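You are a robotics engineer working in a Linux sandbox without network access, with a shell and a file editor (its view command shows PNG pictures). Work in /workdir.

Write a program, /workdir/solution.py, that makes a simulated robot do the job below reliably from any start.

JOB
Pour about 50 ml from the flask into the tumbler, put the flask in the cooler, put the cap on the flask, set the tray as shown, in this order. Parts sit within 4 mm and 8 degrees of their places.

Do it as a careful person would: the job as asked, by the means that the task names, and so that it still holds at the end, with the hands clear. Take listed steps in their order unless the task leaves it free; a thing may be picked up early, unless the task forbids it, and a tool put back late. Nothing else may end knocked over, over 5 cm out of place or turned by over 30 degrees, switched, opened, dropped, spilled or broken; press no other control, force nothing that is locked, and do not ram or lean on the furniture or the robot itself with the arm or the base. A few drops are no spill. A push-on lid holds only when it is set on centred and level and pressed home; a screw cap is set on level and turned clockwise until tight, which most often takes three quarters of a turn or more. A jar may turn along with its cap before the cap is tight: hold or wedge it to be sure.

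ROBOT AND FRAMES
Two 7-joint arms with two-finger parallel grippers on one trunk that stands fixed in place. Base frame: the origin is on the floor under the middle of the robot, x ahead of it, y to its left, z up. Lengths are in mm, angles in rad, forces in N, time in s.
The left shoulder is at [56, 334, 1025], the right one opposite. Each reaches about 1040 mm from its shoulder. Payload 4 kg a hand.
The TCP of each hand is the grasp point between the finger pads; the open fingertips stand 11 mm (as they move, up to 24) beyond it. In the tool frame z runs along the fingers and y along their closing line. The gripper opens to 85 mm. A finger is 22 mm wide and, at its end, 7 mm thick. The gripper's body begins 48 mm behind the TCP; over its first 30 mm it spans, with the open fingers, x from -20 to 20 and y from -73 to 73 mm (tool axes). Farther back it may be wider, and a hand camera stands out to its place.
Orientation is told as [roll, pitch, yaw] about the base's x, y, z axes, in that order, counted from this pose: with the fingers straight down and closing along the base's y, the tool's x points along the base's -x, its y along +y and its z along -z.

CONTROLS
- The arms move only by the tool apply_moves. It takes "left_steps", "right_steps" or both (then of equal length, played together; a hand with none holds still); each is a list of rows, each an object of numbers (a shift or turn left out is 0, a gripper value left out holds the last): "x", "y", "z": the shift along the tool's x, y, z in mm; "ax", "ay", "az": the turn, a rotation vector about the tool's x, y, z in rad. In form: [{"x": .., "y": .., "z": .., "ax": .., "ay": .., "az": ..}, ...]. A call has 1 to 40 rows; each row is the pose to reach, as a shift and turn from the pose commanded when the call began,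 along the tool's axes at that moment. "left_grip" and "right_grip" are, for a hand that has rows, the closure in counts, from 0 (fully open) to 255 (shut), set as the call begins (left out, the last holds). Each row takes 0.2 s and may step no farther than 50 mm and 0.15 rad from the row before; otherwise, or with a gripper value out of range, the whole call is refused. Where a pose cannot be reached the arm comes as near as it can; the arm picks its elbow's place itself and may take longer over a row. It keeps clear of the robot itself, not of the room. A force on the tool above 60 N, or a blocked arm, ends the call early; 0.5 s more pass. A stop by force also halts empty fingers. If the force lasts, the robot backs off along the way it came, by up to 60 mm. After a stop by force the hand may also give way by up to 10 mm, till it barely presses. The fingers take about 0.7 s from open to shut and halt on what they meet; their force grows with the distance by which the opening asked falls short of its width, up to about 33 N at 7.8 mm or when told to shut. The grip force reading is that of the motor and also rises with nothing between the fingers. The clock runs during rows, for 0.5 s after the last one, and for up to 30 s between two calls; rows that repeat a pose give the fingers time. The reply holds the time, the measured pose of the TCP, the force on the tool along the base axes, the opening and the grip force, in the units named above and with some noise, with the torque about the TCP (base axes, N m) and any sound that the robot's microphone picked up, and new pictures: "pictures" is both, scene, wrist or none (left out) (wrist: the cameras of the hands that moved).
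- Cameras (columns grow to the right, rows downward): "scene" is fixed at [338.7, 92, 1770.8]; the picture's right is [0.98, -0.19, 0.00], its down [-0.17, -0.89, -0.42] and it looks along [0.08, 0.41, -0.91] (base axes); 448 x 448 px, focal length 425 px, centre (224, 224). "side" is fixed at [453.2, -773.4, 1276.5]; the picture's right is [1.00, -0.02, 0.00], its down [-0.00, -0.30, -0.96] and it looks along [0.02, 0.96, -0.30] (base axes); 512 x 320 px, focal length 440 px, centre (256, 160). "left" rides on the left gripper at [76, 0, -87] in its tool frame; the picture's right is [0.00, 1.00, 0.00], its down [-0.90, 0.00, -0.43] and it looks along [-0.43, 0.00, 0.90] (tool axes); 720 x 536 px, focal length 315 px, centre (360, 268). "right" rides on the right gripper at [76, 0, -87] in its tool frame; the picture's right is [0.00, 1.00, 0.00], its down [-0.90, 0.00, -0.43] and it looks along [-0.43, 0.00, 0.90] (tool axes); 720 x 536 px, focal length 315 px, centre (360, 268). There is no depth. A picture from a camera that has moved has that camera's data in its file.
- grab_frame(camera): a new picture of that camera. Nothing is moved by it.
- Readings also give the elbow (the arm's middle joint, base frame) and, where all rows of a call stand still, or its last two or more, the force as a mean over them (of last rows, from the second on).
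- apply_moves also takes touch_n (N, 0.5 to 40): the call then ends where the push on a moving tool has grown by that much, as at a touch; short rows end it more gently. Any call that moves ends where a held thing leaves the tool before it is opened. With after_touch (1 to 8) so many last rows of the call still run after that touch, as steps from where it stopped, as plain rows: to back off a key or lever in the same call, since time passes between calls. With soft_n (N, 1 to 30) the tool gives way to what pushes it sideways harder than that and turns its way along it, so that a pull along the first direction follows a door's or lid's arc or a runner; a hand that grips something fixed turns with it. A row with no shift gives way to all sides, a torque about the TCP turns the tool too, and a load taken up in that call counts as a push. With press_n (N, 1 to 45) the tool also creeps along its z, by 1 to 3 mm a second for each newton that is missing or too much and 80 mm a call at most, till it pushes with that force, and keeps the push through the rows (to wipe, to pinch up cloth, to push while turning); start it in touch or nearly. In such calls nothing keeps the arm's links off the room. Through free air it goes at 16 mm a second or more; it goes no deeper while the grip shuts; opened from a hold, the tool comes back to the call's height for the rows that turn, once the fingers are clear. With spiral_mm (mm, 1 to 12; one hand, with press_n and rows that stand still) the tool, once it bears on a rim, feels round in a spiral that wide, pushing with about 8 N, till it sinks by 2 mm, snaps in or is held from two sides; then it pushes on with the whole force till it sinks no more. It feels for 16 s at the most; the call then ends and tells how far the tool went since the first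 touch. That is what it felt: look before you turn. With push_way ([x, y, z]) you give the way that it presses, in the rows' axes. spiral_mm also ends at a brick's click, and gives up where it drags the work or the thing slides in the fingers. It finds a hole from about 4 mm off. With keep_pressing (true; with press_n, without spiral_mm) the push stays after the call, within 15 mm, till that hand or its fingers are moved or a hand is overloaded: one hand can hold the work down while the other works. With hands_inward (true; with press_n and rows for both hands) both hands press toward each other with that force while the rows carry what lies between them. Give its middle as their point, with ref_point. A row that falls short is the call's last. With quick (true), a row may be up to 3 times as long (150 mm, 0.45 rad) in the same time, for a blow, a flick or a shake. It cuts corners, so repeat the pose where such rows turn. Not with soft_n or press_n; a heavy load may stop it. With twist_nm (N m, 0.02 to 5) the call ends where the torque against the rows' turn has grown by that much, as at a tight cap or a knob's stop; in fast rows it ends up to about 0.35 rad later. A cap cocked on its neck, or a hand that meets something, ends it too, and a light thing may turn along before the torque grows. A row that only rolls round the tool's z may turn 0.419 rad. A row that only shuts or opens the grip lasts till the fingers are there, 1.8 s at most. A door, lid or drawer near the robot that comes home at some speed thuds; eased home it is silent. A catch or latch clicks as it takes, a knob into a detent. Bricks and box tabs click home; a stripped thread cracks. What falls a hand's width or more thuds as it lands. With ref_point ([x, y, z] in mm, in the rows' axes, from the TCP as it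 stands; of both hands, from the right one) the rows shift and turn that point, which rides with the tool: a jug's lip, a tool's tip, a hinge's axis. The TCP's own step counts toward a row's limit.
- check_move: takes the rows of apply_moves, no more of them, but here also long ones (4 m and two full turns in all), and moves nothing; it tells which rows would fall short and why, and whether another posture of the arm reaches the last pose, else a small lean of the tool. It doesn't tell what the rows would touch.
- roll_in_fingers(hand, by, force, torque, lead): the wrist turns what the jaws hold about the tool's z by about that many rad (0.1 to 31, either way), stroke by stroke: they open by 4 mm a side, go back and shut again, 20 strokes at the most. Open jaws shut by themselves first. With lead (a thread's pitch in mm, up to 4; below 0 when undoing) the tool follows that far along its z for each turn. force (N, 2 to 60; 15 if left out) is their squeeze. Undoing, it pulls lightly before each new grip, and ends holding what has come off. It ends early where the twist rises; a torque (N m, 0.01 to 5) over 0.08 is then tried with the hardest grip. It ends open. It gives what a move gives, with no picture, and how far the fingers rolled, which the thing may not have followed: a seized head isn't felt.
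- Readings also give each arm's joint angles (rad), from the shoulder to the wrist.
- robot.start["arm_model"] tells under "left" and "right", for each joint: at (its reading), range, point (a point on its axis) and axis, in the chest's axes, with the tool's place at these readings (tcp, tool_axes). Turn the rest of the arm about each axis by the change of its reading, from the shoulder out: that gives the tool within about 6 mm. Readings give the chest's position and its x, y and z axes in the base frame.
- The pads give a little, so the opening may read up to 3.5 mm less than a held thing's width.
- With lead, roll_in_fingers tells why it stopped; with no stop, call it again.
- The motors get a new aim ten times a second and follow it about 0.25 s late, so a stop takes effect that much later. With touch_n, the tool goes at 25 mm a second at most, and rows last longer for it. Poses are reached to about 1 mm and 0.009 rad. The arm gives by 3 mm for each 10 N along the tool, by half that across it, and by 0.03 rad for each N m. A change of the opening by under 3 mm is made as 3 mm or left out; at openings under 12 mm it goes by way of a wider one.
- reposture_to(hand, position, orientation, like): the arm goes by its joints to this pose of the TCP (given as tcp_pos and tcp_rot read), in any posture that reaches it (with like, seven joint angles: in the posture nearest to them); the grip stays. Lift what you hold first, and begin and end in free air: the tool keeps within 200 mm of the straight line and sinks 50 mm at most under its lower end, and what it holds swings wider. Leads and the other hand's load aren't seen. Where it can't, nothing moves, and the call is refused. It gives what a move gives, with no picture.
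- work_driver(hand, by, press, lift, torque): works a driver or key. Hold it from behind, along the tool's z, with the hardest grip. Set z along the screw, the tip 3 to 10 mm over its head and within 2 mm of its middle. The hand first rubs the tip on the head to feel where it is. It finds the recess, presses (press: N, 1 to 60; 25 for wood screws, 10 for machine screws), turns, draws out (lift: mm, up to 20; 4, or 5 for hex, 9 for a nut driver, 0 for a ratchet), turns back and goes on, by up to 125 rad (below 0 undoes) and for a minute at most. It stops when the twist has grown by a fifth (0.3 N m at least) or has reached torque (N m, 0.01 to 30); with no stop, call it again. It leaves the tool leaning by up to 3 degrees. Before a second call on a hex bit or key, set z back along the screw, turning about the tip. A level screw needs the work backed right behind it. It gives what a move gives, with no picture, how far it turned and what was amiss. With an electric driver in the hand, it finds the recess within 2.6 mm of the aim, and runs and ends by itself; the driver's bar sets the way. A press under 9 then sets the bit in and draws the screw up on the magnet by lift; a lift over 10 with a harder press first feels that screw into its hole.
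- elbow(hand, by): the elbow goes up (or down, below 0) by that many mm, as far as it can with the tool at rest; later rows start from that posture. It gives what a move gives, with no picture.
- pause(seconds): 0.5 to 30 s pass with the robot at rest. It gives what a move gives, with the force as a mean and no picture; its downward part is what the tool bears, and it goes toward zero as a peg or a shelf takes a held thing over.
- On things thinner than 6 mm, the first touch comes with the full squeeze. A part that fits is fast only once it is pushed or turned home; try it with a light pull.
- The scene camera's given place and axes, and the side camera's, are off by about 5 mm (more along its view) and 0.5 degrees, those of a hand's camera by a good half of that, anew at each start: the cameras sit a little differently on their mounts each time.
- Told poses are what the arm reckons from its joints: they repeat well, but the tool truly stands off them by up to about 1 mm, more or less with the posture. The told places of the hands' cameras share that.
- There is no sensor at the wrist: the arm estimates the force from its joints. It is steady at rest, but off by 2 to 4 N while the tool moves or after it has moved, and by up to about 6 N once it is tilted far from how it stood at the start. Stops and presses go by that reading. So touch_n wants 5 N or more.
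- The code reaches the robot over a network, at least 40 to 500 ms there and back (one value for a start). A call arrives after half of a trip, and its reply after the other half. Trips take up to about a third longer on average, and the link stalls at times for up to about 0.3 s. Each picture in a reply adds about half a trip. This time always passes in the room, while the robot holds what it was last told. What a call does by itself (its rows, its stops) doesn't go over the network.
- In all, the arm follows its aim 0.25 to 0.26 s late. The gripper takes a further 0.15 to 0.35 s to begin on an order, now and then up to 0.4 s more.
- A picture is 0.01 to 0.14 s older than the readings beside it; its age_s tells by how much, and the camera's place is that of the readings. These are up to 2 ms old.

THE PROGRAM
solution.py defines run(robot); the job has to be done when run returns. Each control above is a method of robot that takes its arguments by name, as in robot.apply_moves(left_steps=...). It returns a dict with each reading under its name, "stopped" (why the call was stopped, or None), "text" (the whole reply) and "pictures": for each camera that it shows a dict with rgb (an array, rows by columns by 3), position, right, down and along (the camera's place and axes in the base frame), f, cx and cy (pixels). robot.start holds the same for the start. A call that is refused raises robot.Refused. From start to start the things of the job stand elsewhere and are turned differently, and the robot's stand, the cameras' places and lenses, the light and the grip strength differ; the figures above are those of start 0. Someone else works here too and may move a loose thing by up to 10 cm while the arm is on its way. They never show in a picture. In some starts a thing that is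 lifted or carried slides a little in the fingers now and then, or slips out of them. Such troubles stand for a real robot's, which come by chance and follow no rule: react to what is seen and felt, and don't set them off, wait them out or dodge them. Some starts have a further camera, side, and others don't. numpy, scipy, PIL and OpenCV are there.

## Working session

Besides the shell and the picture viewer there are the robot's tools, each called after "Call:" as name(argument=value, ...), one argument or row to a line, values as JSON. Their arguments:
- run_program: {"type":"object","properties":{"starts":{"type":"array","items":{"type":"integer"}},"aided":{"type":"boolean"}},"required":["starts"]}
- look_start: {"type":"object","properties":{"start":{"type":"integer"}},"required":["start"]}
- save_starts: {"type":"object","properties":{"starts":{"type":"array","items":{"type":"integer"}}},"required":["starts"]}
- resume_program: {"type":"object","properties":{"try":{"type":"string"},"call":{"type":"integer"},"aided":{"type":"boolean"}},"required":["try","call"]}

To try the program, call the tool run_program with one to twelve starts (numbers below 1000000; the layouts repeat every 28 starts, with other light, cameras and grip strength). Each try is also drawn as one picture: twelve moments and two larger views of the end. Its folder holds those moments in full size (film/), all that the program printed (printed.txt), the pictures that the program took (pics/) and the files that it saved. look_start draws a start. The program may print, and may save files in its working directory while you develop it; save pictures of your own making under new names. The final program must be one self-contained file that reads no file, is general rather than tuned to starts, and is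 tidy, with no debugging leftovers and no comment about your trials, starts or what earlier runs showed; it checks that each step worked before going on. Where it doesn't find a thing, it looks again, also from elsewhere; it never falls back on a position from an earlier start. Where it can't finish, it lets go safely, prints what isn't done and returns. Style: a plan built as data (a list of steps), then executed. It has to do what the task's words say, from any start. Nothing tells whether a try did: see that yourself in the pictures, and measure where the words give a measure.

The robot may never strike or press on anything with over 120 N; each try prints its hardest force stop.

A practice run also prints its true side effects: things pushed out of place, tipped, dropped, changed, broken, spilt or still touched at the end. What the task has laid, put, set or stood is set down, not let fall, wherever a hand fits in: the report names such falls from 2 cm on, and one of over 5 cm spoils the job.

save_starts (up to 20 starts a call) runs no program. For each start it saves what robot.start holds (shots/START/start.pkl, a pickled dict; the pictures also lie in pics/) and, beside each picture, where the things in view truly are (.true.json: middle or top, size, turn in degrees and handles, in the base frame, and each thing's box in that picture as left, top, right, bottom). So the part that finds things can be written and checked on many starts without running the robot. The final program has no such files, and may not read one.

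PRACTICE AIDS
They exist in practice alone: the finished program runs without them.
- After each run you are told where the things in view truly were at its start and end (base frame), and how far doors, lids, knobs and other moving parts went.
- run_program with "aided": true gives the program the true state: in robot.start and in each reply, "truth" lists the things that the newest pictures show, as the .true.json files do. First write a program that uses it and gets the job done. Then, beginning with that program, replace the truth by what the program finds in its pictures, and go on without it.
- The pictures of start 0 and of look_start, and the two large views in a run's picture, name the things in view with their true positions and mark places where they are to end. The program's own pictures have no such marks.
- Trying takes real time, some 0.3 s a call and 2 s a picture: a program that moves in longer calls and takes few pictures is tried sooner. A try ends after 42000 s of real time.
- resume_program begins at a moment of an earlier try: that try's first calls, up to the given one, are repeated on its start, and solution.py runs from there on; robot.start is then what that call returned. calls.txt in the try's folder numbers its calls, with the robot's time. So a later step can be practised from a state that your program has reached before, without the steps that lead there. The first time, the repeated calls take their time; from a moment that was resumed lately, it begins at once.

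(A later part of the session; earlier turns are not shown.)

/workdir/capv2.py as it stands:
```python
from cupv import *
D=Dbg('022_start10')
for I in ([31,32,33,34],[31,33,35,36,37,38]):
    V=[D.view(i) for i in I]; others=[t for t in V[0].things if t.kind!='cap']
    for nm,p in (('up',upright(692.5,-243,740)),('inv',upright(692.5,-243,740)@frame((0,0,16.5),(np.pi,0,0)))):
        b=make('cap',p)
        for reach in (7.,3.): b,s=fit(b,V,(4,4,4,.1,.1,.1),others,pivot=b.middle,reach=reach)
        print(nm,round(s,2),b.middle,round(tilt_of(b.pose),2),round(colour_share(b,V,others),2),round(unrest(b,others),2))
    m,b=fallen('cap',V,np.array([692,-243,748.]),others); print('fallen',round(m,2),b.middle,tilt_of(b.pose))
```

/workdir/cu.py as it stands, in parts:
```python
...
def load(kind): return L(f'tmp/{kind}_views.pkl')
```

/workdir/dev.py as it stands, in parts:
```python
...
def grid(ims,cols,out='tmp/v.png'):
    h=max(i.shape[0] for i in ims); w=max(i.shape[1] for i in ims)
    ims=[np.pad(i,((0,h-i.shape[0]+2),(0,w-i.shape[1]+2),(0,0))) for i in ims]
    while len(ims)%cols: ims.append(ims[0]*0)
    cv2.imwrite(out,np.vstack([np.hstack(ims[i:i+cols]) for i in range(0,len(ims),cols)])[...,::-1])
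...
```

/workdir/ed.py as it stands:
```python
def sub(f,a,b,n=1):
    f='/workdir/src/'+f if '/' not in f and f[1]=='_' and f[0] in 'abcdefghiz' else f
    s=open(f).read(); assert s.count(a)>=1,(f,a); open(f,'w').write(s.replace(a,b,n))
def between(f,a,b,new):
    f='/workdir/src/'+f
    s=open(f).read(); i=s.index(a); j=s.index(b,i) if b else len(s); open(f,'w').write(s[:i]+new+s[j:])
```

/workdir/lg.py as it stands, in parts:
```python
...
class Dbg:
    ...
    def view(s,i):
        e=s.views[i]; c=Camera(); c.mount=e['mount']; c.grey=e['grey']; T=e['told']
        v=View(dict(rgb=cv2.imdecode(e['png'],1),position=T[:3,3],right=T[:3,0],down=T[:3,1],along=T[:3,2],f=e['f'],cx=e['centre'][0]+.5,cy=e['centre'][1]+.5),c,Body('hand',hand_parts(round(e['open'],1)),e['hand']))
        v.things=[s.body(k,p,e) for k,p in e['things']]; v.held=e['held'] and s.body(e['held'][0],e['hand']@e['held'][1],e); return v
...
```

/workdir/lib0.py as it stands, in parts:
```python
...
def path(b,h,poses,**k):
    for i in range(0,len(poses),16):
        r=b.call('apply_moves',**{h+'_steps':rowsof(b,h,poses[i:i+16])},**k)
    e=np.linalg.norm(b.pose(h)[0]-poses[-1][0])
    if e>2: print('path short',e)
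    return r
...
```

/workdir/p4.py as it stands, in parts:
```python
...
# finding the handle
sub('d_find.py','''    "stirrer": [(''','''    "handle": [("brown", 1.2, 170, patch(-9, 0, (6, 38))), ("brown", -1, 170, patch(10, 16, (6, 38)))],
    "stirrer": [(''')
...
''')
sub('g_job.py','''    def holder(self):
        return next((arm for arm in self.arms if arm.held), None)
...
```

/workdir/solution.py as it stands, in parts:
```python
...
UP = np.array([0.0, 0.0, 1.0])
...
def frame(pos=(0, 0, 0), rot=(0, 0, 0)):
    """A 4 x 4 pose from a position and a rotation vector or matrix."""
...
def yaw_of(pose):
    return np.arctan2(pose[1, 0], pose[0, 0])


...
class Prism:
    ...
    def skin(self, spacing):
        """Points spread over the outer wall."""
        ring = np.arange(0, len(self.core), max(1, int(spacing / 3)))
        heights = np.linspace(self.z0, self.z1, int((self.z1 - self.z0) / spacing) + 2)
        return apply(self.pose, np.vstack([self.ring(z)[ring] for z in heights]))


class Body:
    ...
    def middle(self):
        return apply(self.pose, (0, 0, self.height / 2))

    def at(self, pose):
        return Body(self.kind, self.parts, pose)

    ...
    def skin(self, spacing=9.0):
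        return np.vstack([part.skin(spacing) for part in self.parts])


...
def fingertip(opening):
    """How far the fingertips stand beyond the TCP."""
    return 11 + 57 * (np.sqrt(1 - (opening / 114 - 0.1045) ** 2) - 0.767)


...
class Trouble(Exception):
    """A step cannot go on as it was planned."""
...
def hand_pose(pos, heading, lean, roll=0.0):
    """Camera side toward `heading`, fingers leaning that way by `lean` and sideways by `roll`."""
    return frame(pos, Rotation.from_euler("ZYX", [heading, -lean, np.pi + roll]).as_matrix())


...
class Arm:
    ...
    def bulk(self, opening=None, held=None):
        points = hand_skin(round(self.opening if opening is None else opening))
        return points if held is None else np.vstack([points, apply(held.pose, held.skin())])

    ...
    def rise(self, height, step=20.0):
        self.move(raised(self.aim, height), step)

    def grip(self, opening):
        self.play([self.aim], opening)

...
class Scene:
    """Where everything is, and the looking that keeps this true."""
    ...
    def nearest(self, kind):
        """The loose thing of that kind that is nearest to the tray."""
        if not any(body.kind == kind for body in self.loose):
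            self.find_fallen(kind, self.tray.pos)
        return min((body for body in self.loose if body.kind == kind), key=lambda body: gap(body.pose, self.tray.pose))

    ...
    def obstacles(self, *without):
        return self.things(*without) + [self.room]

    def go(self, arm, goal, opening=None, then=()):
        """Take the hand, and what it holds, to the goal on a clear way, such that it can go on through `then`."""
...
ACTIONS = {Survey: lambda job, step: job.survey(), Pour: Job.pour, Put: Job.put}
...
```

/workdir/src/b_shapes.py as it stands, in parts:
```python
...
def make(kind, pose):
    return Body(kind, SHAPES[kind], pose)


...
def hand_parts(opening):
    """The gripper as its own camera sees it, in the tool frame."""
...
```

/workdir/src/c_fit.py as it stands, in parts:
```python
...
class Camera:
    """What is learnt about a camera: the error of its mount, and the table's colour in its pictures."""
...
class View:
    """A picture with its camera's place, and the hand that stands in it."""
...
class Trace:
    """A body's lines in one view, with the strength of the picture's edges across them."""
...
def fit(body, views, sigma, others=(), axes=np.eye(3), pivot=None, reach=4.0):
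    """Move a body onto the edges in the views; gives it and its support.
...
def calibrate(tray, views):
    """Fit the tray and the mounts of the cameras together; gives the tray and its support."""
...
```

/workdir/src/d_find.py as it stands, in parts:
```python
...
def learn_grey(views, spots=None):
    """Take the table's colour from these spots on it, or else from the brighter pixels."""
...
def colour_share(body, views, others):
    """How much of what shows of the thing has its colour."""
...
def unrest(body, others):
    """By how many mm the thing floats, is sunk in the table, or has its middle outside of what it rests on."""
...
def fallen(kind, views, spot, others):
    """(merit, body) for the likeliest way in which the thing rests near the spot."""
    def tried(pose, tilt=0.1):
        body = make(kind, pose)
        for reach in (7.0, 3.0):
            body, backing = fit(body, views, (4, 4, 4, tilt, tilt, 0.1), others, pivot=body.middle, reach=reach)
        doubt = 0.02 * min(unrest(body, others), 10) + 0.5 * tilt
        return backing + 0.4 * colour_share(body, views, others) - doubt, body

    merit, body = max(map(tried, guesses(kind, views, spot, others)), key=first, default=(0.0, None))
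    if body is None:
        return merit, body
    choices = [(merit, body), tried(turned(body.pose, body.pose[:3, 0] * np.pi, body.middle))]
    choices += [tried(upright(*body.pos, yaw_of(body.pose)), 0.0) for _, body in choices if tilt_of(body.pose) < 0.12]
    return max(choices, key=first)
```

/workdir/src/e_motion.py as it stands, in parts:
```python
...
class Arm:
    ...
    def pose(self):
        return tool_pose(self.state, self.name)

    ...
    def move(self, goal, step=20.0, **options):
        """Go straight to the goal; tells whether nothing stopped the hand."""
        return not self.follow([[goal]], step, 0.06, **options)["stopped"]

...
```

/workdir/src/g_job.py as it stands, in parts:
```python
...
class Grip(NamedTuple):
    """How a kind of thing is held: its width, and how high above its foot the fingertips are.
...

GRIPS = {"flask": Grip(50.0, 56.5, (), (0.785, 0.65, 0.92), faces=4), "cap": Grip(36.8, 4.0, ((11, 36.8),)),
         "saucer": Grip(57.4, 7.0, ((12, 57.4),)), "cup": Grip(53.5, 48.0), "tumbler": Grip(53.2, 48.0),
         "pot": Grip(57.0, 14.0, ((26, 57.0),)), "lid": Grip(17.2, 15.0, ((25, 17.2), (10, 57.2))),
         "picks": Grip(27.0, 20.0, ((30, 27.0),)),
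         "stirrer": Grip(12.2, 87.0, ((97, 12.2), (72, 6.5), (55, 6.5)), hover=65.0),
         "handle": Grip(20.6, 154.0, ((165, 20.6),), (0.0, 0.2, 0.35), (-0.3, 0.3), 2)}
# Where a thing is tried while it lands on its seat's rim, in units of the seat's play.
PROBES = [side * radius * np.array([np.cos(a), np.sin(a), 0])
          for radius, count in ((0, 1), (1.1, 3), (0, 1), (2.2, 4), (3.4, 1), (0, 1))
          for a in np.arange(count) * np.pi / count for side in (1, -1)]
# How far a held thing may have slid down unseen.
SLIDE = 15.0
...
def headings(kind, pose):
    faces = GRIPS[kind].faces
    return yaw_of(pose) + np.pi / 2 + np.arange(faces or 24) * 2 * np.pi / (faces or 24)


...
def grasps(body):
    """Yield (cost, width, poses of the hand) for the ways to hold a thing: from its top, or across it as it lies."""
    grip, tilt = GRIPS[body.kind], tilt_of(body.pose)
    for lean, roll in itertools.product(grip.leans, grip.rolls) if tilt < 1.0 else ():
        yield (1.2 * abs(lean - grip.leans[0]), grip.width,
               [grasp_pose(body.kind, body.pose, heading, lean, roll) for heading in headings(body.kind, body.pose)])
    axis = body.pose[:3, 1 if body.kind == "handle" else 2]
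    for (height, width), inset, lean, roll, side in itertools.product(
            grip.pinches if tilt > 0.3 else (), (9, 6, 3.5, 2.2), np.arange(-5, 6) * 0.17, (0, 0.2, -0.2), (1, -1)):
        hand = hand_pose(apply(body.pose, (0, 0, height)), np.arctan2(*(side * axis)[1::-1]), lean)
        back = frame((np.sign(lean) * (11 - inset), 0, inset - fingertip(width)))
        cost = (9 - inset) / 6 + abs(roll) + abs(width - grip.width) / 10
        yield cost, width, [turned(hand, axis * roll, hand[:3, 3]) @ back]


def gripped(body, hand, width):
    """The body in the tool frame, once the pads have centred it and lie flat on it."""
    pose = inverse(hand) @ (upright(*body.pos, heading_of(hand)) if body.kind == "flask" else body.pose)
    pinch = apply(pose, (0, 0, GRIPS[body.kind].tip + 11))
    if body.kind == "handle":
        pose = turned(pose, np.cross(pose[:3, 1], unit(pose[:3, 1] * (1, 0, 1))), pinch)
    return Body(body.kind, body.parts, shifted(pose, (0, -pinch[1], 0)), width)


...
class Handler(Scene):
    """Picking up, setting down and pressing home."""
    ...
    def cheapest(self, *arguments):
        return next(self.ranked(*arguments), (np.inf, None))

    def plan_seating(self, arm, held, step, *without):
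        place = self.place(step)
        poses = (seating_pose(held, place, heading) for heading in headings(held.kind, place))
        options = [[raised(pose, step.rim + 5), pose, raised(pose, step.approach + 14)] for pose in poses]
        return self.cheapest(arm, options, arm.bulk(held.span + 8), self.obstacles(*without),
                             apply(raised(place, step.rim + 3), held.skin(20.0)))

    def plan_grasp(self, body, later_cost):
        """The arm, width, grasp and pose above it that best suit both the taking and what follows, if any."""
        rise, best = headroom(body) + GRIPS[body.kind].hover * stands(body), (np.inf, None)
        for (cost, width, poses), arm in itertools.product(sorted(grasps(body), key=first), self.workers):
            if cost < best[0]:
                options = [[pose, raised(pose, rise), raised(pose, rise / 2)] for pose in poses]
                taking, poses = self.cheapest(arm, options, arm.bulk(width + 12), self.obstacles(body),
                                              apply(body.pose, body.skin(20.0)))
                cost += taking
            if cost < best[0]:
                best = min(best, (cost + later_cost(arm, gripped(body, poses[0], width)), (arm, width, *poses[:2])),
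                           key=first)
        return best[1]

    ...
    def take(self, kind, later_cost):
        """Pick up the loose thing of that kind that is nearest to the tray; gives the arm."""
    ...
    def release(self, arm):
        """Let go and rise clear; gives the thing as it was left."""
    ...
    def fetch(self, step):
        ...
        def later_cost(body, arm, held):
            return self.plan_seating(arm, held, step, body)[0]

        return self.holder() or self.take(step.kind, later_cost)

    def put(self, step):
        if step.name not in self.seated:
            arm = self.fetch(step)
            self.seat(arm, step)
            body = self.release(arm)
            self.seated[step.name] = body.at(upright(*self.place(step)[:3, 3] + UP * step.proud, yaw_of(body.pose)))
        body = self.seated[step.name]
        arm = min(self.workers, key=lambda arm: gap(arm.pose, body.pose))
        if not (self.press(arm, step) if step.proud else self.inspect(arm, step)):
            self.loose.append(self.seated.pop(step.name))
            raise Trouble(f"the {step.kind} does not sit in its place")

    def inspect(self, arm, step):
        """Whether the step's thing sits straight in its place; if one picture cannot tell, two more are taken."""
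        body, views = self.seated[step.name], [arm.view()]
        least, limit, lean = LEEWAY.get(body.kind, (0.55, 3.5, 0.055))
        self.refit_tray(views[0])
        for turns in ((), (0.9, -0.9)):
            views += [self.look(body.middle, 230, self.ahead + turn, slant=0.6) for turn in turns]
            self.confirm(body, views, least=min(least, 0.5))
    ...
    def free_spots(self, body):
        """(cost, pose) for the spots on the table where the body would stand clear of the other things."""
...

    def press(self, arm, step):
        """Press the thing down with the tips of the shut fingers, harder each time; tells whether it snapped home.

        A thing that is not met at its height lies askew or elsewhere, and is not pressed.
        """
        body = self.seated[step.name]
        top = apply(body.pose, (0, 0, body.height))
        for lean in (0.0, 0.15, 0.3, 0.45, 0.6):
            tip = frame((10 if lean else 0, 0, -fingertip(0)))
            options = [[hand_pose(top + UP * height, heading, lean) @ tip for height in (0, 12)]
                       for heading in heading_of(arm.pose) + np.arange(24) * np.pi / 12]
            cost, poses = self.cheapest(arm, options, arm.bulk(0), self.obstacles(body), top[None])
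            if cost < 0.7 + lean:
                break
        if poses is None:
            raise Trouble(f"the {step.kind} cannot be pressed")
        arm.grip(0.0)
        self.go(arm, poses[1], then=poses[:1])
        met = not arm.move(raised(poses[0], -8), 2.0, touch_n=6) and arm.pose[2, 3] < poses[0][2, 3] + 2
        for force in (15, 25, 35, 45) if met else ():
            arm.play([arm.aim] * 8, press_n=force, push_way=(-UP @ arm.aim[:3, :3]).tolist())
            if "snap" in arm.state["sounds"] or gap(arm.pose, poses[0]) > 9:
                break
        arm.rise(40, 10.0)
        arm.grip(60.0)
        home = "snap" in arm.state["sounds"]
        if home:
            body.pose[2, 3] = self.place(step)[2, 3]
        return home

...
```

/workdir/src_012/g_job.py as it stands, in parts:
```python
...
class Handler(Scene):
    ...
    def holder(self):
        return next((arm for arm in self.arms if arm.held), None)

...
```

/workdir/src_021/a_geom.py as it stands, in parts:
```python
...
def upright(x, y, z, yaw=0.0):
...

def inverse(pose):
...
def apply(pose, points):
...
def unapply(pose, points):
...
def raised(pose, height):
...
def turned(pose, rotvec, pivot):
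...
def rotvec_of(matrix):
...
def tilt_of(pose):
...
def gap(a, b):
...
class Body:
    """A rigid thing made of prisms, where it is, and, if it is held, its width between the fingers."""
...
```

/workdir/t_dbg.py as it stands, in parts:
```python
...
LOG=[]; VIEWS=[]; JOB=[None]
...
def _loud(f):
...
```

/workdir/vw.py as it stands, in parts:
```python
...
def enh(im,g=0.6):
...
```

View /workdir/tmp/v.png

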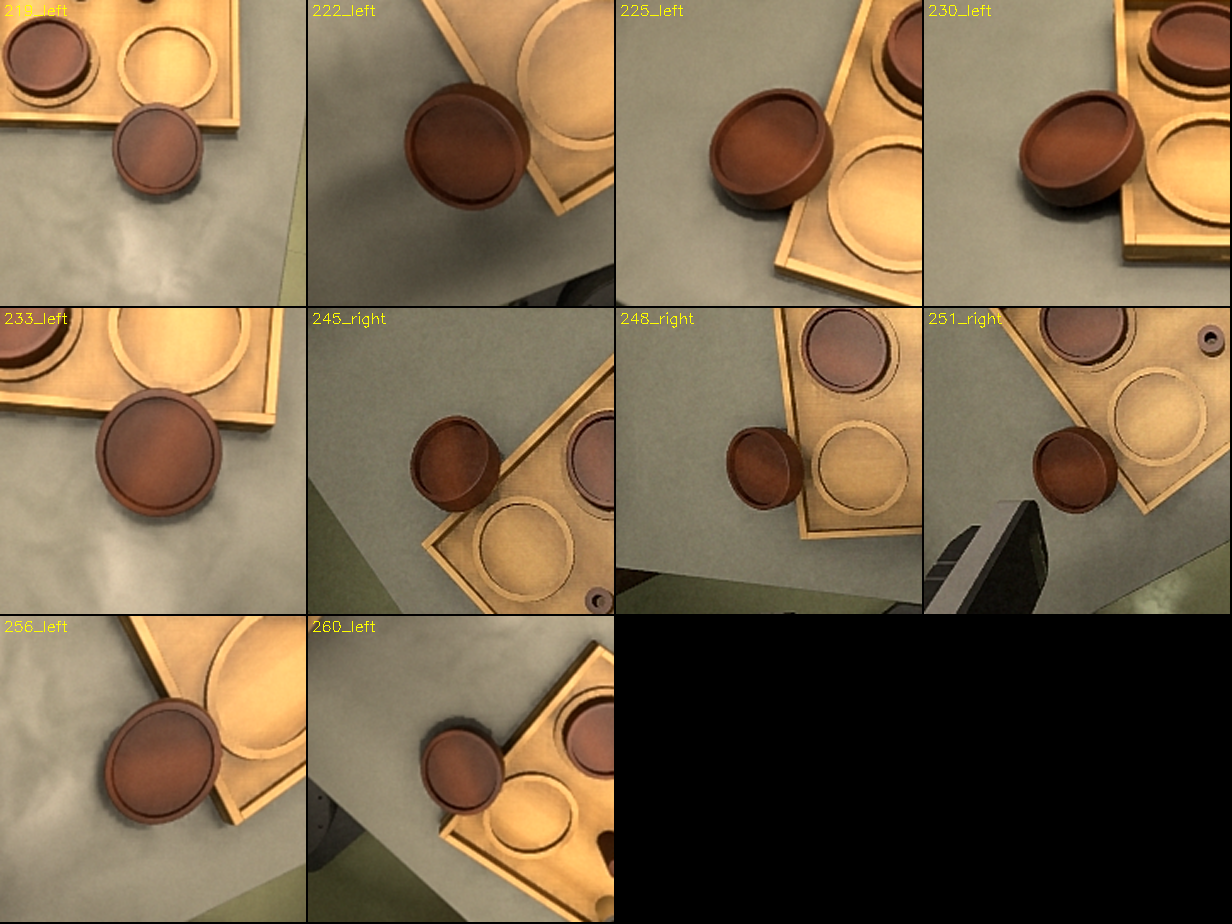

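```bash
cd /workdir; cat > off.py <<'E'
from dev import *
import json,sys
from lg import Dbg
_e=Dbg('024_start228').views; NOM={e['side']:inverse(e['hand'])@e['told'] for e in _e[30:]}
def pics(run,opening=85):
    C={h:Camera() for h in NOM}; V={}
    for f in sorted(glob.glob(f'runs/{run}/pics/*.png')):
        n,h=os.path.basename(f)[:-4].split('_')
        if h in C and int(n):
            j=json.load(open(f[:-4]+'.json')); v=View(dict(rgb=cv2.imread(f)[...,::-1].copy(),**j),C[h])
            v.hand=Body('hand',hand_parts(opening),v.told@inverse(NOM[h])); V[int(n)]=v
    return V
def calib(V,tray,n=10):
    views=list(V.values())[:n]
    learn_grey(views, apply(tray.pose, [(side * x, y, 0) for side in (1, -1) for x in range(180, 401, 20) for y in range(-120, 101, 20)]))
    return calibrate(tray,views)
if __name__=='__main__':
    V=pics('023_start228'); print(list(V))
    tray,s=calib(V,make('tray',upright(665,-54,740,np.radians(-80)))); print(s)
    others=[tray]+[b for b in Dbg('024_start228').view(48).things if b.kind!='tray' and np.linalg.norm(b.pos-(600,100,750))>85]
    K=[k for k in V if 200<k<240]; print(K)
    views=[V[k] for k in (K[-8],K[-6],*K[-4:])]
    m,b=fallen('saucer',views,np.array([600,100,758.]),others); print(m,b.middle,np.degrees(tilt_of(b.pose)))
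    for p in (b.pose,turned(b.pose,b.pose[:3,0]*np.pi,b.middle)):
        c=make('saucer',p)
        for reach in (7.,3.): c,s=fit(c,views,(4,4,4,.1,.1,.1),others,pivot=c.middle,reach=reach)
        print(round(s,3),c.middle,np.degrees(tilt_of(c.pose)),colour_share(c,views,others),unrest(c,others),sum(len(Trace(v,c,others,3)) for v in views))
E
python off.py
```

```text
[12, 16, 19, 23, 26, 34, 37, 41, 45, 48, 52, 56, 59, 63, 69, 84, 91, 94, 103, 111, 114, 118, 121, 125, 128, 131, 135, 139, 142, 146, 165, 168, 171, 175, 178, 181, 185, 188, 191, 194, 202, 205, 208, 219, 222, 225, 230, 233, 245, 248, 251, 256, 260, 264, 267, 270, 274, 277, 282, 285, 290, 293, 296, 299, 302, 308, 311, 315, 318, 322, 325, 328, 333, 336, 340, 344, 347, 350, 353, 358, 361, 366, 369]
0.9419518111766921
[202, 205, 208, 219, 222, 225, 230, 233]
1.0809262927132448 [599.2   99.58 758.46] 157.10189567728537
0.749 [599.24  99.51 758.63] 156.9598816089967 0.96177614 0.0 512
0.722 [599.25  99.55 758.71] 22.818647723010777 0.95631105 0.0 674
```

```bash
cd /workdir; ls runs/023_start230/pics | grep png | tail -32 | tr '\n' ' '; echo; tail -95 runs/023_start230/calls.txt | head -40 | awk '{printf "%s %s %s; ",$1,$2,substr($4,1,5)}'; echo; python - <<'E'
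from dev import *
import json
F=sorted(glob.glob('runs/023_start230/pics/*.png'))[-27:-15]
ims=[]
for f in F:
    im=cv2.resize(enh(cv2.imread(f)[...,::-1].copy()),None,fx=.5,fy=.5,interpolation=cv2.INTER_AREA)[::-1,::-1].copy(); cv2.putText(im,os.path.basename(f)[:-4],(3,15),0,.5,(255,255,0),1); ims.append(im)
grid(ims,4)
E
```

```text
339_left.png 342_left.png 346_left.png 349_left.png 352_left.png 355_left.png 358_left.png 361_left.png 365_left.png 368_left.png 371_left.png 374_left.png 377_left.png 380_left.png 384_left.png 387_left.png 390_left.png 393_left.png 396_left.png 410_right.png 413_right.png 416_right.png 421_left.png 425_left.png 430_right.png 433_right.png 436_right.png 439_right.png 442_right.png 445_right.png 448_right.png 452_right.png 
324 681.4 apply; 325 681.8 grab_; 326 683.4 apply; 327 685.9 apply; 328 686.3 grab_; 329 687.9 apply; 330 694.4 apply; 331 694.8 grab_; 332 696.5 apply; 333 698.2 apply; 334 698.6 grab_; 335 700.0 check; 336 703.9 apply; 337 704.3 grab_; 338 705.9 apply; 339 708.5 apply; 340 709.0 grab_; 341 710.8 apply; 342 713.3 apply; 343 713.6 grab_; 344 715.2 check; 345 721.5 apply; 346 721.9 grab_; 347 724.1 apply; 348 726.6 apply; 349 727.0 grab_; 350 729.1 apply; 351 733.5 apply; 352 733.9 grab_; 353 736.0 apply; 354 737.7 apply; 355 739.5 apply; 356 740.1 check; 357 743.2 apply; 358 746.7 apply; 359 749.0 apply; 360 750.9 apply; 361 754.1 repos; 362 756.4 repos; 363 756.9 check; 
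```

View /workdir/tmp/v.png

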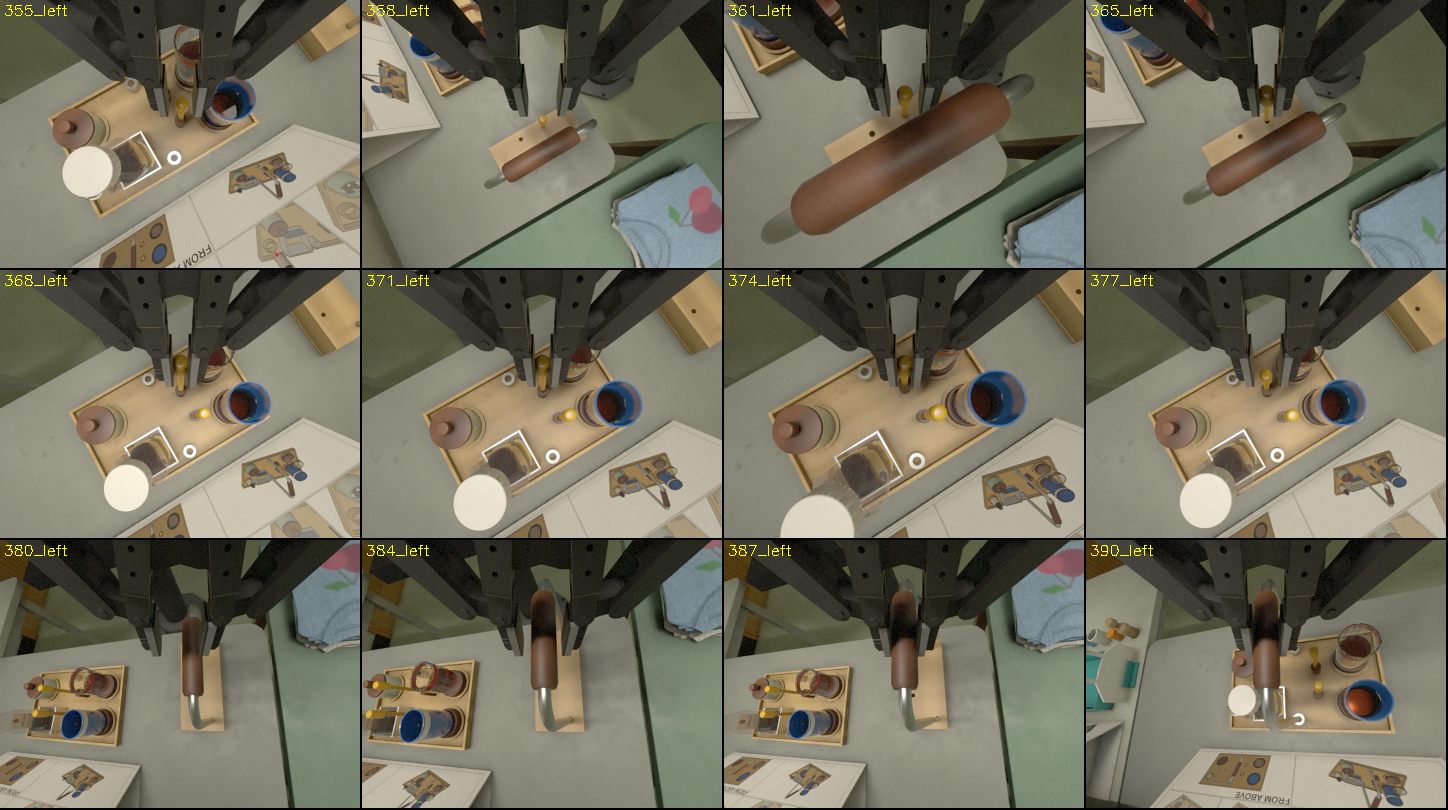

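```bash
cd /workdir; tail -56 runs/023_start230/calls.txt | awk '{printf "%s %s %s; ",$1,$2,substr($4,1,5)}'; echo; cat > o2.py <<'E'
from off import *
V=pics('023_start230'); tray,s=calib(V,make('tray',upright(670,-45,740,np.radians(-90)))); print(s)
for K in ([410,413,416],):
    views=[V[k] for k in K]; b=make('handle',tray.pose@upright(0,0,11.5))
    b,s=fit(b,views,(3,3,4,.05,.05,.03),[tray],pivot=b.middle,reach=6.); print(s,unapply(tray.pose,b.pos),unapply(tray.pose,apply(b.pose,(0,0,175))),np.degrees(rotvec_of(inverse(tray.pose)@b.pose)))
for k in (384,387,390,393,396,436,439,442,445,448,452): print(k,V[k].hand.pose[:3,3])
ims=[]
for k in (393,396,410,416,436,452):
    im=cv2.resize(enh(V[k].rgb),None,fx=.65,fy=.65,interpolation=cv2.INTER_AREA)[::-1,::-1].copy(); cv2.putText(im,str(k),(3,15),0,.5,(255,255,0),1); ims.append(im)
grid(ims,3)
E
python o2.py
```

```text
363 756.9 check; 364 760.7 apply; 365 761.1 grab_; 366 761.9 check; 367 764.6 apply; 368 765.0 grab_; 369 765.6 check; 370 767.6 apply; 371 767.9 grab_; 372 771.2 repos; 373 774.2 repos; 374 774.7 check; 375 778.8 apply; 376 779.2 grab_; 377 779.9 check; 378 783.2 apply; 379 783.6 grab_; 380 786.5 repos; 381 788.9 repos; 382 789.4 check; 383 792.5 apply; 384 792.9 grab_; 385 793.5 check; 386 796.8 apply; 387 797.2 grab_; 388 798.3 check; 389 801.0 apply; 390 801.4 grab_; 391 802.9 apply; 392 805.9 apply; 393 806.2 grab_; 394 808.2 apply; 395 810.7 apply; 396 811.1 grab_; 397 812.2 check; 398 813.4 apply; 399 813.8 grab_; 400 815.9 apply; 401 818.3 apply; 402 818.7 grab_; 403 820.8 apply; 404 825.3 apply; 405 825.7 grab_; 406 828.0 apply; 407 829.8 apply; 408 831.3 apply; 409 831.9 check; 410 835.0 apply; 411 838.0 apply; 412 840.5 apply; 413 843.0 apply; 414 845.3 apply; 415 847.3 apply; 416 847.7 check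; 417 850.0 apply; 418 853.5 repos; 
0.9345236509066976
0.7475287555464065 [-0.67  0.13  9.7 ] [ -0.26   0.48 184.69] [-0.11  0.13 -0.14]
384 [629.93 304.24 922.55]
387 [629.48 304.25 967.72]
390 [668.22 -41.56 963.99]
393 [668.8  -39.94 947.23]
396 [669.56 -40.77 927.  ]
436 [669.49 -48.91 963.9 ]
439 [668.32 -49.33 928.7 ]
442 [668.13 -49.48 973.01]
445 [669.06 -48.92 964.54]
448 [668.51 -49.27 947.65]
452 [668.65 -49.4  928.78]
```

View /workdir/tmp/v.png

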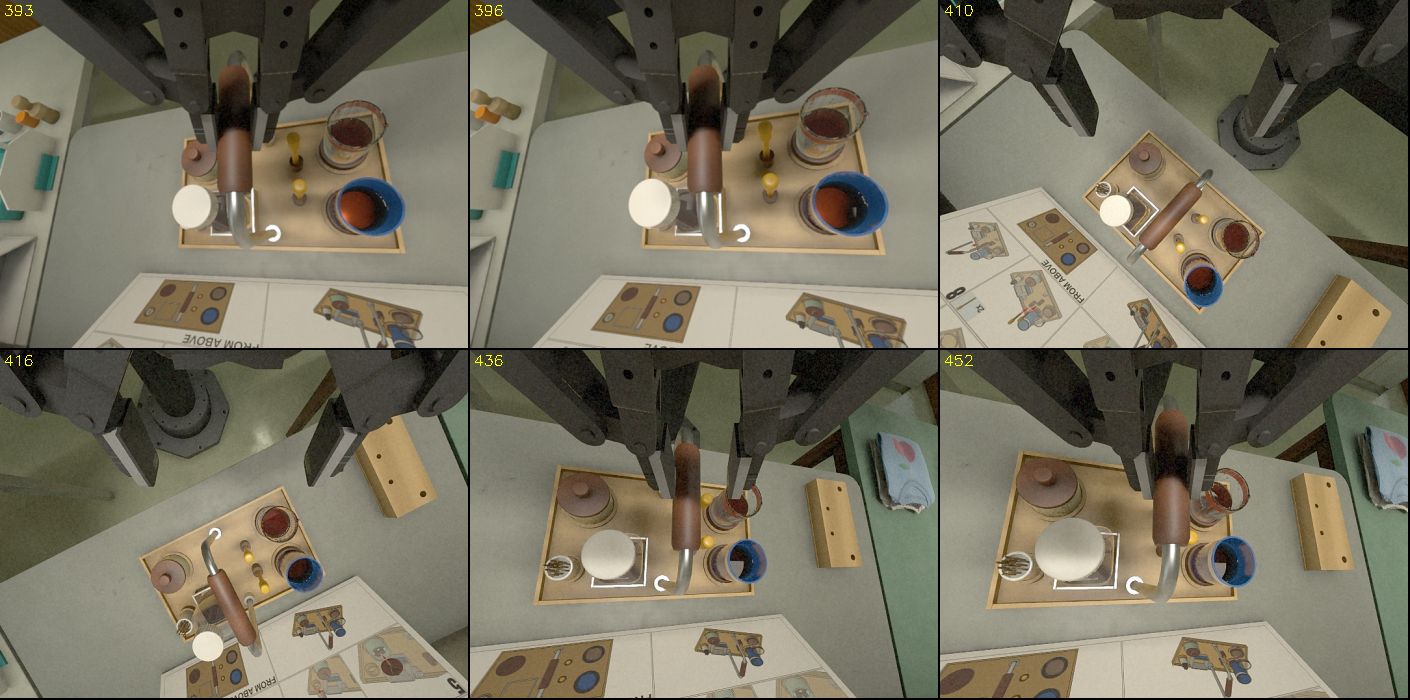

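```bash
cd /workdir; cat > pr.py <<'E'
from lg import *
out={}
for r in sorted(os.listdir('runs')):
    if r[:3]<'015' or not os.path.exists(f'runs/{r}/dbg.pkl'): continue
    d=L(f'runs/{r}/dbg.pkl'); G=d['log']
    for i,e in enumerate(G):
        if 'press' in e['by'][-4:] and e['opt'].get('touch_n')==6:
            z0=G[i-1]['pose'][2,3]; top=z0-12; kind='lid' if z0<860 else 'cap' if z0<935 else 'handle'
            nxt=G[i+1]
            out.setdefault(kind,[]).append((e['pose'][2,3]-top,e['force'][2],bool(e['extra'].get('stopped')),'press_n' in nxt['opt'],r,i,G[i-1]['force'][2],e['extra'].get('heard',''),str(e['extra'].get('stopped'))[:18],e['rows']))
for k,v in out.items():
    a=np.array([x[:2] for x in v]); print(k,len(v),'dz',np.percentile(a[:,0],[0,5,50,95,100]),'F',np.percentile(a[:,1],[0,5,50,95,100]))
    for x in sorted(v)[:5]+sorted(v)[-2:]: print('   ',np.round(x[0],1),x[1:])
E
python pr.py
```

```text
cap 37 dz [-6.7  -2.76 -1.7   1.48  9.7 ] F [-0.7  -0.32  1.3   2.96  4.8 ]
    -6.7 (2.5, False, False, '022_start10', 110, -0.5, '', 'None', 13)
    -3.0 (0.9, True, True, '021_start10', 114, 1.0, '', 'stopped in row 13 ', 13)
    -2.7 (1.9, True, True, '016_start95', 102, 0.6, '', 'stopped in row 11 ', 12)
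    -2.7 (2.8, True, True, '016_start111', 114, 1.7, '', 'stopped in row 12 ', 12)
    -2.6 (2.1, True, True, '016_start100', 112, 1.7, '', 'stopped in row 12 ', 13)
    5.8 (1.2, True, False, '021_start7', 133, -0.1, '', 'stopped in row 9 (', 13)
    9.7 (0.5, True, False, '022_start9', 96, 0.2, '', 'stopped in row 5 (', 12)
lid 34 dz [-4.2  -3.84 -2.9   0.72  1.4 ] F [-1.3  -0.47  0.85  2.7   3.6 ]
    -4.2 (2.3, True, True, '016_start111', 254, 0.2, '', 'stopped in row 13 ', 13)
    -4.1 (3.6, True, True, '016_start93', 239, 2.6, '', 'stopped in row 11 ', 13)
    -3.7 (0.4, True, True, '016_start109', 259, 0.4, '', 'stopped in row 13 ', 13)
    -3.5 (-0.2, True, True, '019_start35', 506, -0.6, '', 'stopped in row 12 ', 12)
    -3.4 (0.2, True, True, '019_start3', 499, -0.2, '', 'stopped in row 13 ', 13)
    1.3 (0.4, True, True, '022_start7', 553, 0.4, '', 'stopped in row 10 ', 12)
    1.4 (1.4, True, True, '022_start12', 425, 0.4, '', 'stopped in row 10 ', 12)
handle 33 dz [-7.   -3.32 -1.9  -1.06 -0.8 ] F [-0.8  -0.52  1.5   2.94  4.2 ]
    -7.0 (0.5, False, False, '021_start10', 549, 0.9, '', 'None', 12)
    -3.8 (4.2, False, False, '021_start10', 470, -0.1, '', 'None', 13)
    -3.0 (0.0, True, True, '016_start111', 349, -1.5, '', 'stopped in row 12 ', 13)
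    -2.9 (2.6, True, True, '016_start93', 331, 2.1, '', 'stopped in row 12 ', 12)
    -2.6 (2.7, True, True, '019_start37', 616, 1.2, '', 'stopped in row 11 ', 13)
    -1.0 (1.8, True, True, '018_start30', 690, 1.8, '', 'stopped in row 11 ', 12)
    -0.8 (0.7, True, True, '017_start1', 410, -0.5, '', 'stopped in row 10 ', 12)
```

```bash
cd /workdir; python - <<'E'
from ed import *
sub('g_job.py','''met = not arm.move(raised(poses[0], -8), 2.0, touch_n=6) and arm.pose[2, 3] < poses[0][2, 3] + 2''','''met = not arm.move(raised(poses[0], -14), 2.0, touch_n=6) and -7 < arm.pose[2, 3] - poses[0][2, 3] < 2''')
sub('g_job.py','''gap(arm.pose, poses[0]) > 9:''','''gap(arm.pose, poses[0]) > 11:''')
E
cat > sheet.py <<'E'
from dev import *
import sys
F=sorted(glob.glob(f'runs/{sys.argv[1]}/pics/*.png'))[int(sys.argv[2]):int(sys.argv[3]) or None:int(sys.argv[4]) if len(sys.argv)>4 else 1]
ims=[]
for f in F:
    im=cv2.resize(enh(cv2.imread(f)[...,::-1].copy()),None,fx=.45,fy=.45,interpolation=cv2.INTER_AREA)[::-1,::-1].copy(); cv2.putText(im,os.path.basename(f)[:-4],(3,15),0,.5,(255,255,0),1); ims.append(im)
grid(ims,4)
E
tail -85 runs/023_start232/calls.txt | head -30 | awk '{printf "%s %s %s; ",$1,$2,substr($4,1,5)}'; python sheet.py 023_start232 -25 -17
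```

```text
318 534.1 apply; 319 534.2 grab_; 320 536.2 elbow; 321 536.4 check; 322 537.9 apply; 323 538.0 grab_; 324 538.2 check; 325 541.2 apply; 326 541.3 grab_; 327 558.5 repos; 328 560.9 repos; 329 564.2 repos; 330 569.3 repos; 331 573.8 repos; 332 576.9 repos; 333 577.1 check; 334 580.0 apply; 335 580.1 grab_; 336 580.3 check; 337 582.9 apply; 338 582.9 grab_; 339 585.5 elbow; 340 585.6 check; 341 587.6 apply; 342 587.7 grab_; 343 587.9 check; 344 591.5 apply; 345 591.6 grab_; 346 614.3 check; 347 616.2 apply; 
```

View /workdir/tmp/v.png

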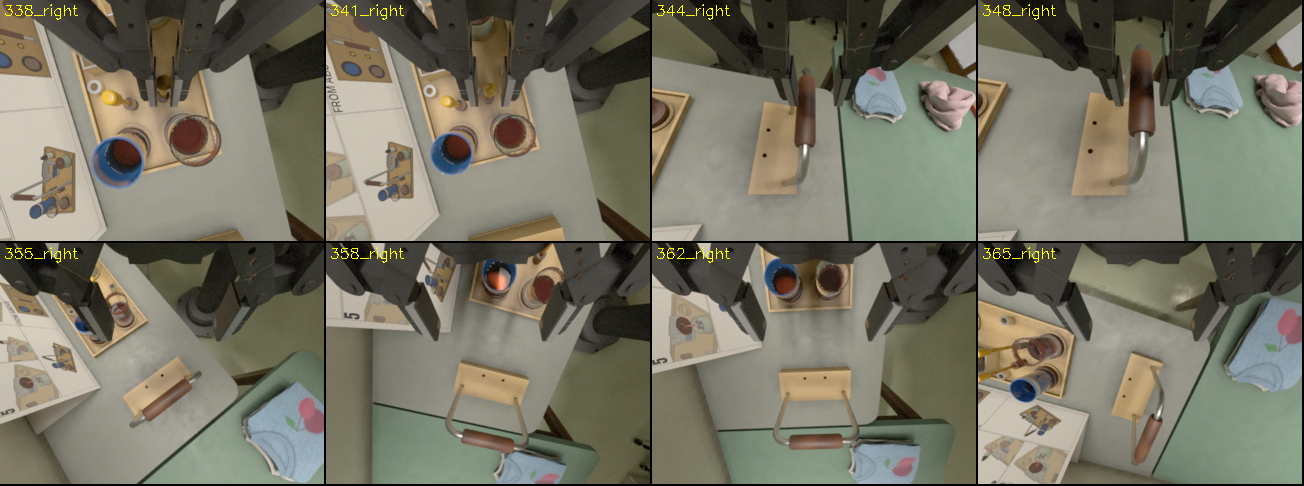

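```bash
cd /workdir; python - <<'E'
from ed import *
sub('d_find.py','''    choices += [tried(upright(*body.pos, yaw_of(body.pose)), 0.0) for _, body in choices if tilt_of(body.pose) < 0.12]
    return max(choices, key=first)''','''    choices += [tried(upright(*body.pos, yaw_of(body.pose)) @ frame(rot=(side, 0, 0)), 0.0)
                for _, body in choices for side in (0, np.pi) if abs(tilt_of(body.pose) - side) < 0.12]
    # A hollow face shows all the lines of a flat one and more, so their number counts too.
    lines = [1 + sum(len(Trace(view, body, others, 1)) for view in views) for _, body in choices]
    return choices[np.argmax([merit for merit, _ in choices] + 0.3 * np.log(lines))]''')
between('g_job.py','GRIPS = {','# Where a thing is tried','''GRIPS = {"flask": Grip(50.0, 56.5, (), (0.785, 0.65, 0.92), faces=4),
         "cap": Grip(36.8, 4.0, ((11, 36.8), (6, 36.8))),
         "saucer": Grip(57.4, 7.0, ((12, 57.4), (5, 57.4))),
         "cup": Grip(53.5, 48.0),
         "tumbler": Grip(53.2, 48.0),
         "pot": Grip(57.0, 14.0, ((26, 57.0),)),
         "lid": Grip(17.2, 15.0, ((25, 17.2), (10, 57.2))),
         "picks": Grip(27.0, 20.0, ((30, 27.0),)),
         "stirrer": Grip(12.2, 87.0, ((97, 12.2), (72, 6.5), (55, 6.5)), hover=65.0),
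         "handle": Grip(20.6, 154.0, ((165, 20.6),), (0.0, 0.2, 0.35), (-0.3, 0.3), 2)}
''')
between('g_job.py','''    for (height, width), inset, lean, roll, side in itertools.product(''','def gripped(','''    along = np.arctan2(axis[1], axis[0])
    sides = [[along], [along + np.pi]] if axis[2] > -0.98 else [headings(body.kind, body.pose)]
    for (height, width), inset, lean, roll, side in itertools.product(
            grip.pinches if tilt > 0.3 else (), (9, 6, 3.5, 2.2), np.arange(-5, 6) * 0.17, (0, 0.2, -0.2), sides):
        pinch = apply(body.pose, (0, 0, height))
        back = frame((np.sign(lean) * (11 - inset), 0, inset - fingertip(width)))
        yield ((9 - inset) / 6 + abs(roll) + abs(width - grip.width) / 10, width,
               [turned(hand_pose(pinch, heading, lean), axis * roll, pinch) @ back for heading in side])


''')
sub('g_job.py','''    def plan_grasp(self, body, later_cost):''','''    def plan_laying(self, arm, held, spots, *without):
        """The cost of the best way to lay the held thing on its side on one of the spots, and the hand's poses."""
        options = []
        for heading, lean in itertools.product(np.arange(12) * np.pi / 6, np.arange(-0.8, 1.1, 0.14)):
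            body = held.at(hand_pose((0, 0, 0), heading, lean) @ held.pose)
            if 1.4 < tilt_of(body.pose) < 1.6:
                foot = (*body.middle[:2], apply(body.pose, body.skin())[:, 2].min())
                options += [[hand_pose(spot - foot + UP * up, heading, lean) for up in (0, 60)] for spot in spots]
        return self.cheapest(arm, options, arm.bulk(held.span + 8), self.obstacles(*without), spots)

    def plan_grasp(self, body, later_cost):''')
sub('g_job.py','''            return self.plan_seating(arm, held, step, body)[0]

        return self.holder() or self.take(step.kind, later_cost)
''','''            return self.plan_seating(arm, held, step, body)[0]

        if self.holder():
            return self.holder()
        body = self.nearest(step.kind)
        if tilt_of(body.pose) > 1.0 and not self.plan_grasp(body, functools.partial(later_cost, body)):
            self.lay_anew(body)
        return self.take(step.kind, later_cost)

    def lay_anew(self, body):
        """Lay a thing on its side on a free spot; for one that is upside down or so hemmed in that no hold suits."""
        spots = np.array([spot[:3, 3] for _, spot in sorted(self.free_spots(body), key=first)[:24:4]])
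        arm = self.take(body.kind, lambda body, arm, held: self.plan_laying(arm, held, spots, body)[0])
        poses = self.plan_laying(arm, arm.held, spots)[1]
        if poses is None:
            raise Trouble(f"the {body.kind} cannot be turned")
        self.go(arm, poses[1], then=poses[:1])
        arm.move(raised(poses[0], 10), 8.0)
        arm.move(raised(poses[0], -12), 1.5, touch_n=6)
        body = self.release(arm)
        arm.rise(45)
        self.find_fallen(body.kind, body.middle)
''')
E
python off.py | tail -3; python capv2.py | grep fallen; cat t_drop.py
cat > t_flip.py <<'E'

_put=Handler.put; FLIPPED=set()
def put(self,step):
    if step.name in ('cap on the flask','far saucer','lid on the pot') and step.name not in FLIPPED:
        FLIPPED.add(step.name)
        def opts(arm,held,*without):
            spots=[s[:3,3] for _,s in sorted(self.free_spots(held.at(self.tray.pose)),key=first)[:24:4]]
            O=[[hand_pose(s+UP*up,h,-1.0) for up in (62,110)] for s in spots for h in np.arange(12)*np.pi/6]
            return self.cheapest(arm,O,arm.bulk(held.span+8),self.obstacles(*without),np.array(spots))
        arm=self.take(step.kind,lambda body,arm,held: opts(arm,held,body)[0] if tilt_of(hand_pose((0,0,0),0,-1.)@held.pose)>2.0 else np.inf)
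        P=opts(arm,arm.held)[1]; self.go(arm,P[1],then=P[:1]); arm.move(P[0]); arm.grip(85.); arm.grip(85.)
        print('flip',step.name,len(LOG)); raise Trouble('flipped')
    return _put(self,step)
ACTIONS[Put]=_loud(put)
_ff=Scene.find_fallen
def find_fallen(self,kind,near):
    b=_ff(self,kind,near); T=[t for t in LOG[-1]['truth'] or () if {'picks':'toothpick','pot':'plum'}.get(kind,kind) in t['name']]
    t=min(T,key=lambda t:np.linalg.norm(b.middle-t['centre'])) if T else None
    print('  found',kind,len(LOG),b.middle.round().tolist(),round(np.degrees(tilt_of(b.pose))),t and (t['centre'],t['tilt'])); return b
Scene.find_fallen=find_fallen
E
cat src/*.py t_dbg.py t_run.py t_say.py t_flip.py > solution.py; python -c "import solution"
```

```text
1.0546112178655316 [599.25  99.55 758.71] 22.818647723010777
0.722 [599.25  99.55 758.7 ] 22.82460187809467 0.95631063 0.0 673
0.748 [599.24  99.51 758.63] 156.97388399750068 0.961738 0.0 512
fallen 1.06 [ 691.83 -241.72  749.93] 3.141592653589793
fallen 1.02 [ 692.26 -242.13  749.65] 3.141592653589793

DROP=('cap','saucer','lid','picks','stirrer','handle')
_follow=Arm.follow; DROPPED=set(); STEP=[None]; RNG=[None]
def follow(self,legs,step=45.,swing=.13,ease=1,**o):
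    if self.held and self.held.kind in DROP and traceback.extract_stack()[-2].name=='travel' and STEP[0] not in DROPPED:
        DROPPED.add(STEP[0])
        RNG[0]=RNG[0] or np.random.default_rng(int(abs(self.aim[0,3])*1000))
        poses=[self.aim]
        for leg in legs: poses+=paced([poses[-1],*leg],step,swing,ease)+leg[-1:]
        poses=poses[1:]; k=min(int(RNG[0].integers(1,max(2,len(poses)-5))),30)
        self.play(poses[:k]); self.play(poses[k:k+3],self.opening+9); r=self.play([self.aim]*2,0.)
        return dict(r,stopped='drop %d'%len(LOG))
    return _follow(self,legs,step,swing,ease,**o)
Arm.follow=follow
_co2=carry_out
def carry_out(job,step):
    STEP[0]=step.name
    try: _co2(job,step)
    except Exception as e:
        print('FAILED',step.name,repr(e),len(LOG))
        if not isinstance(e,Trouble): traceback.print_exc(limit=-3)
        job.withdraw()
```

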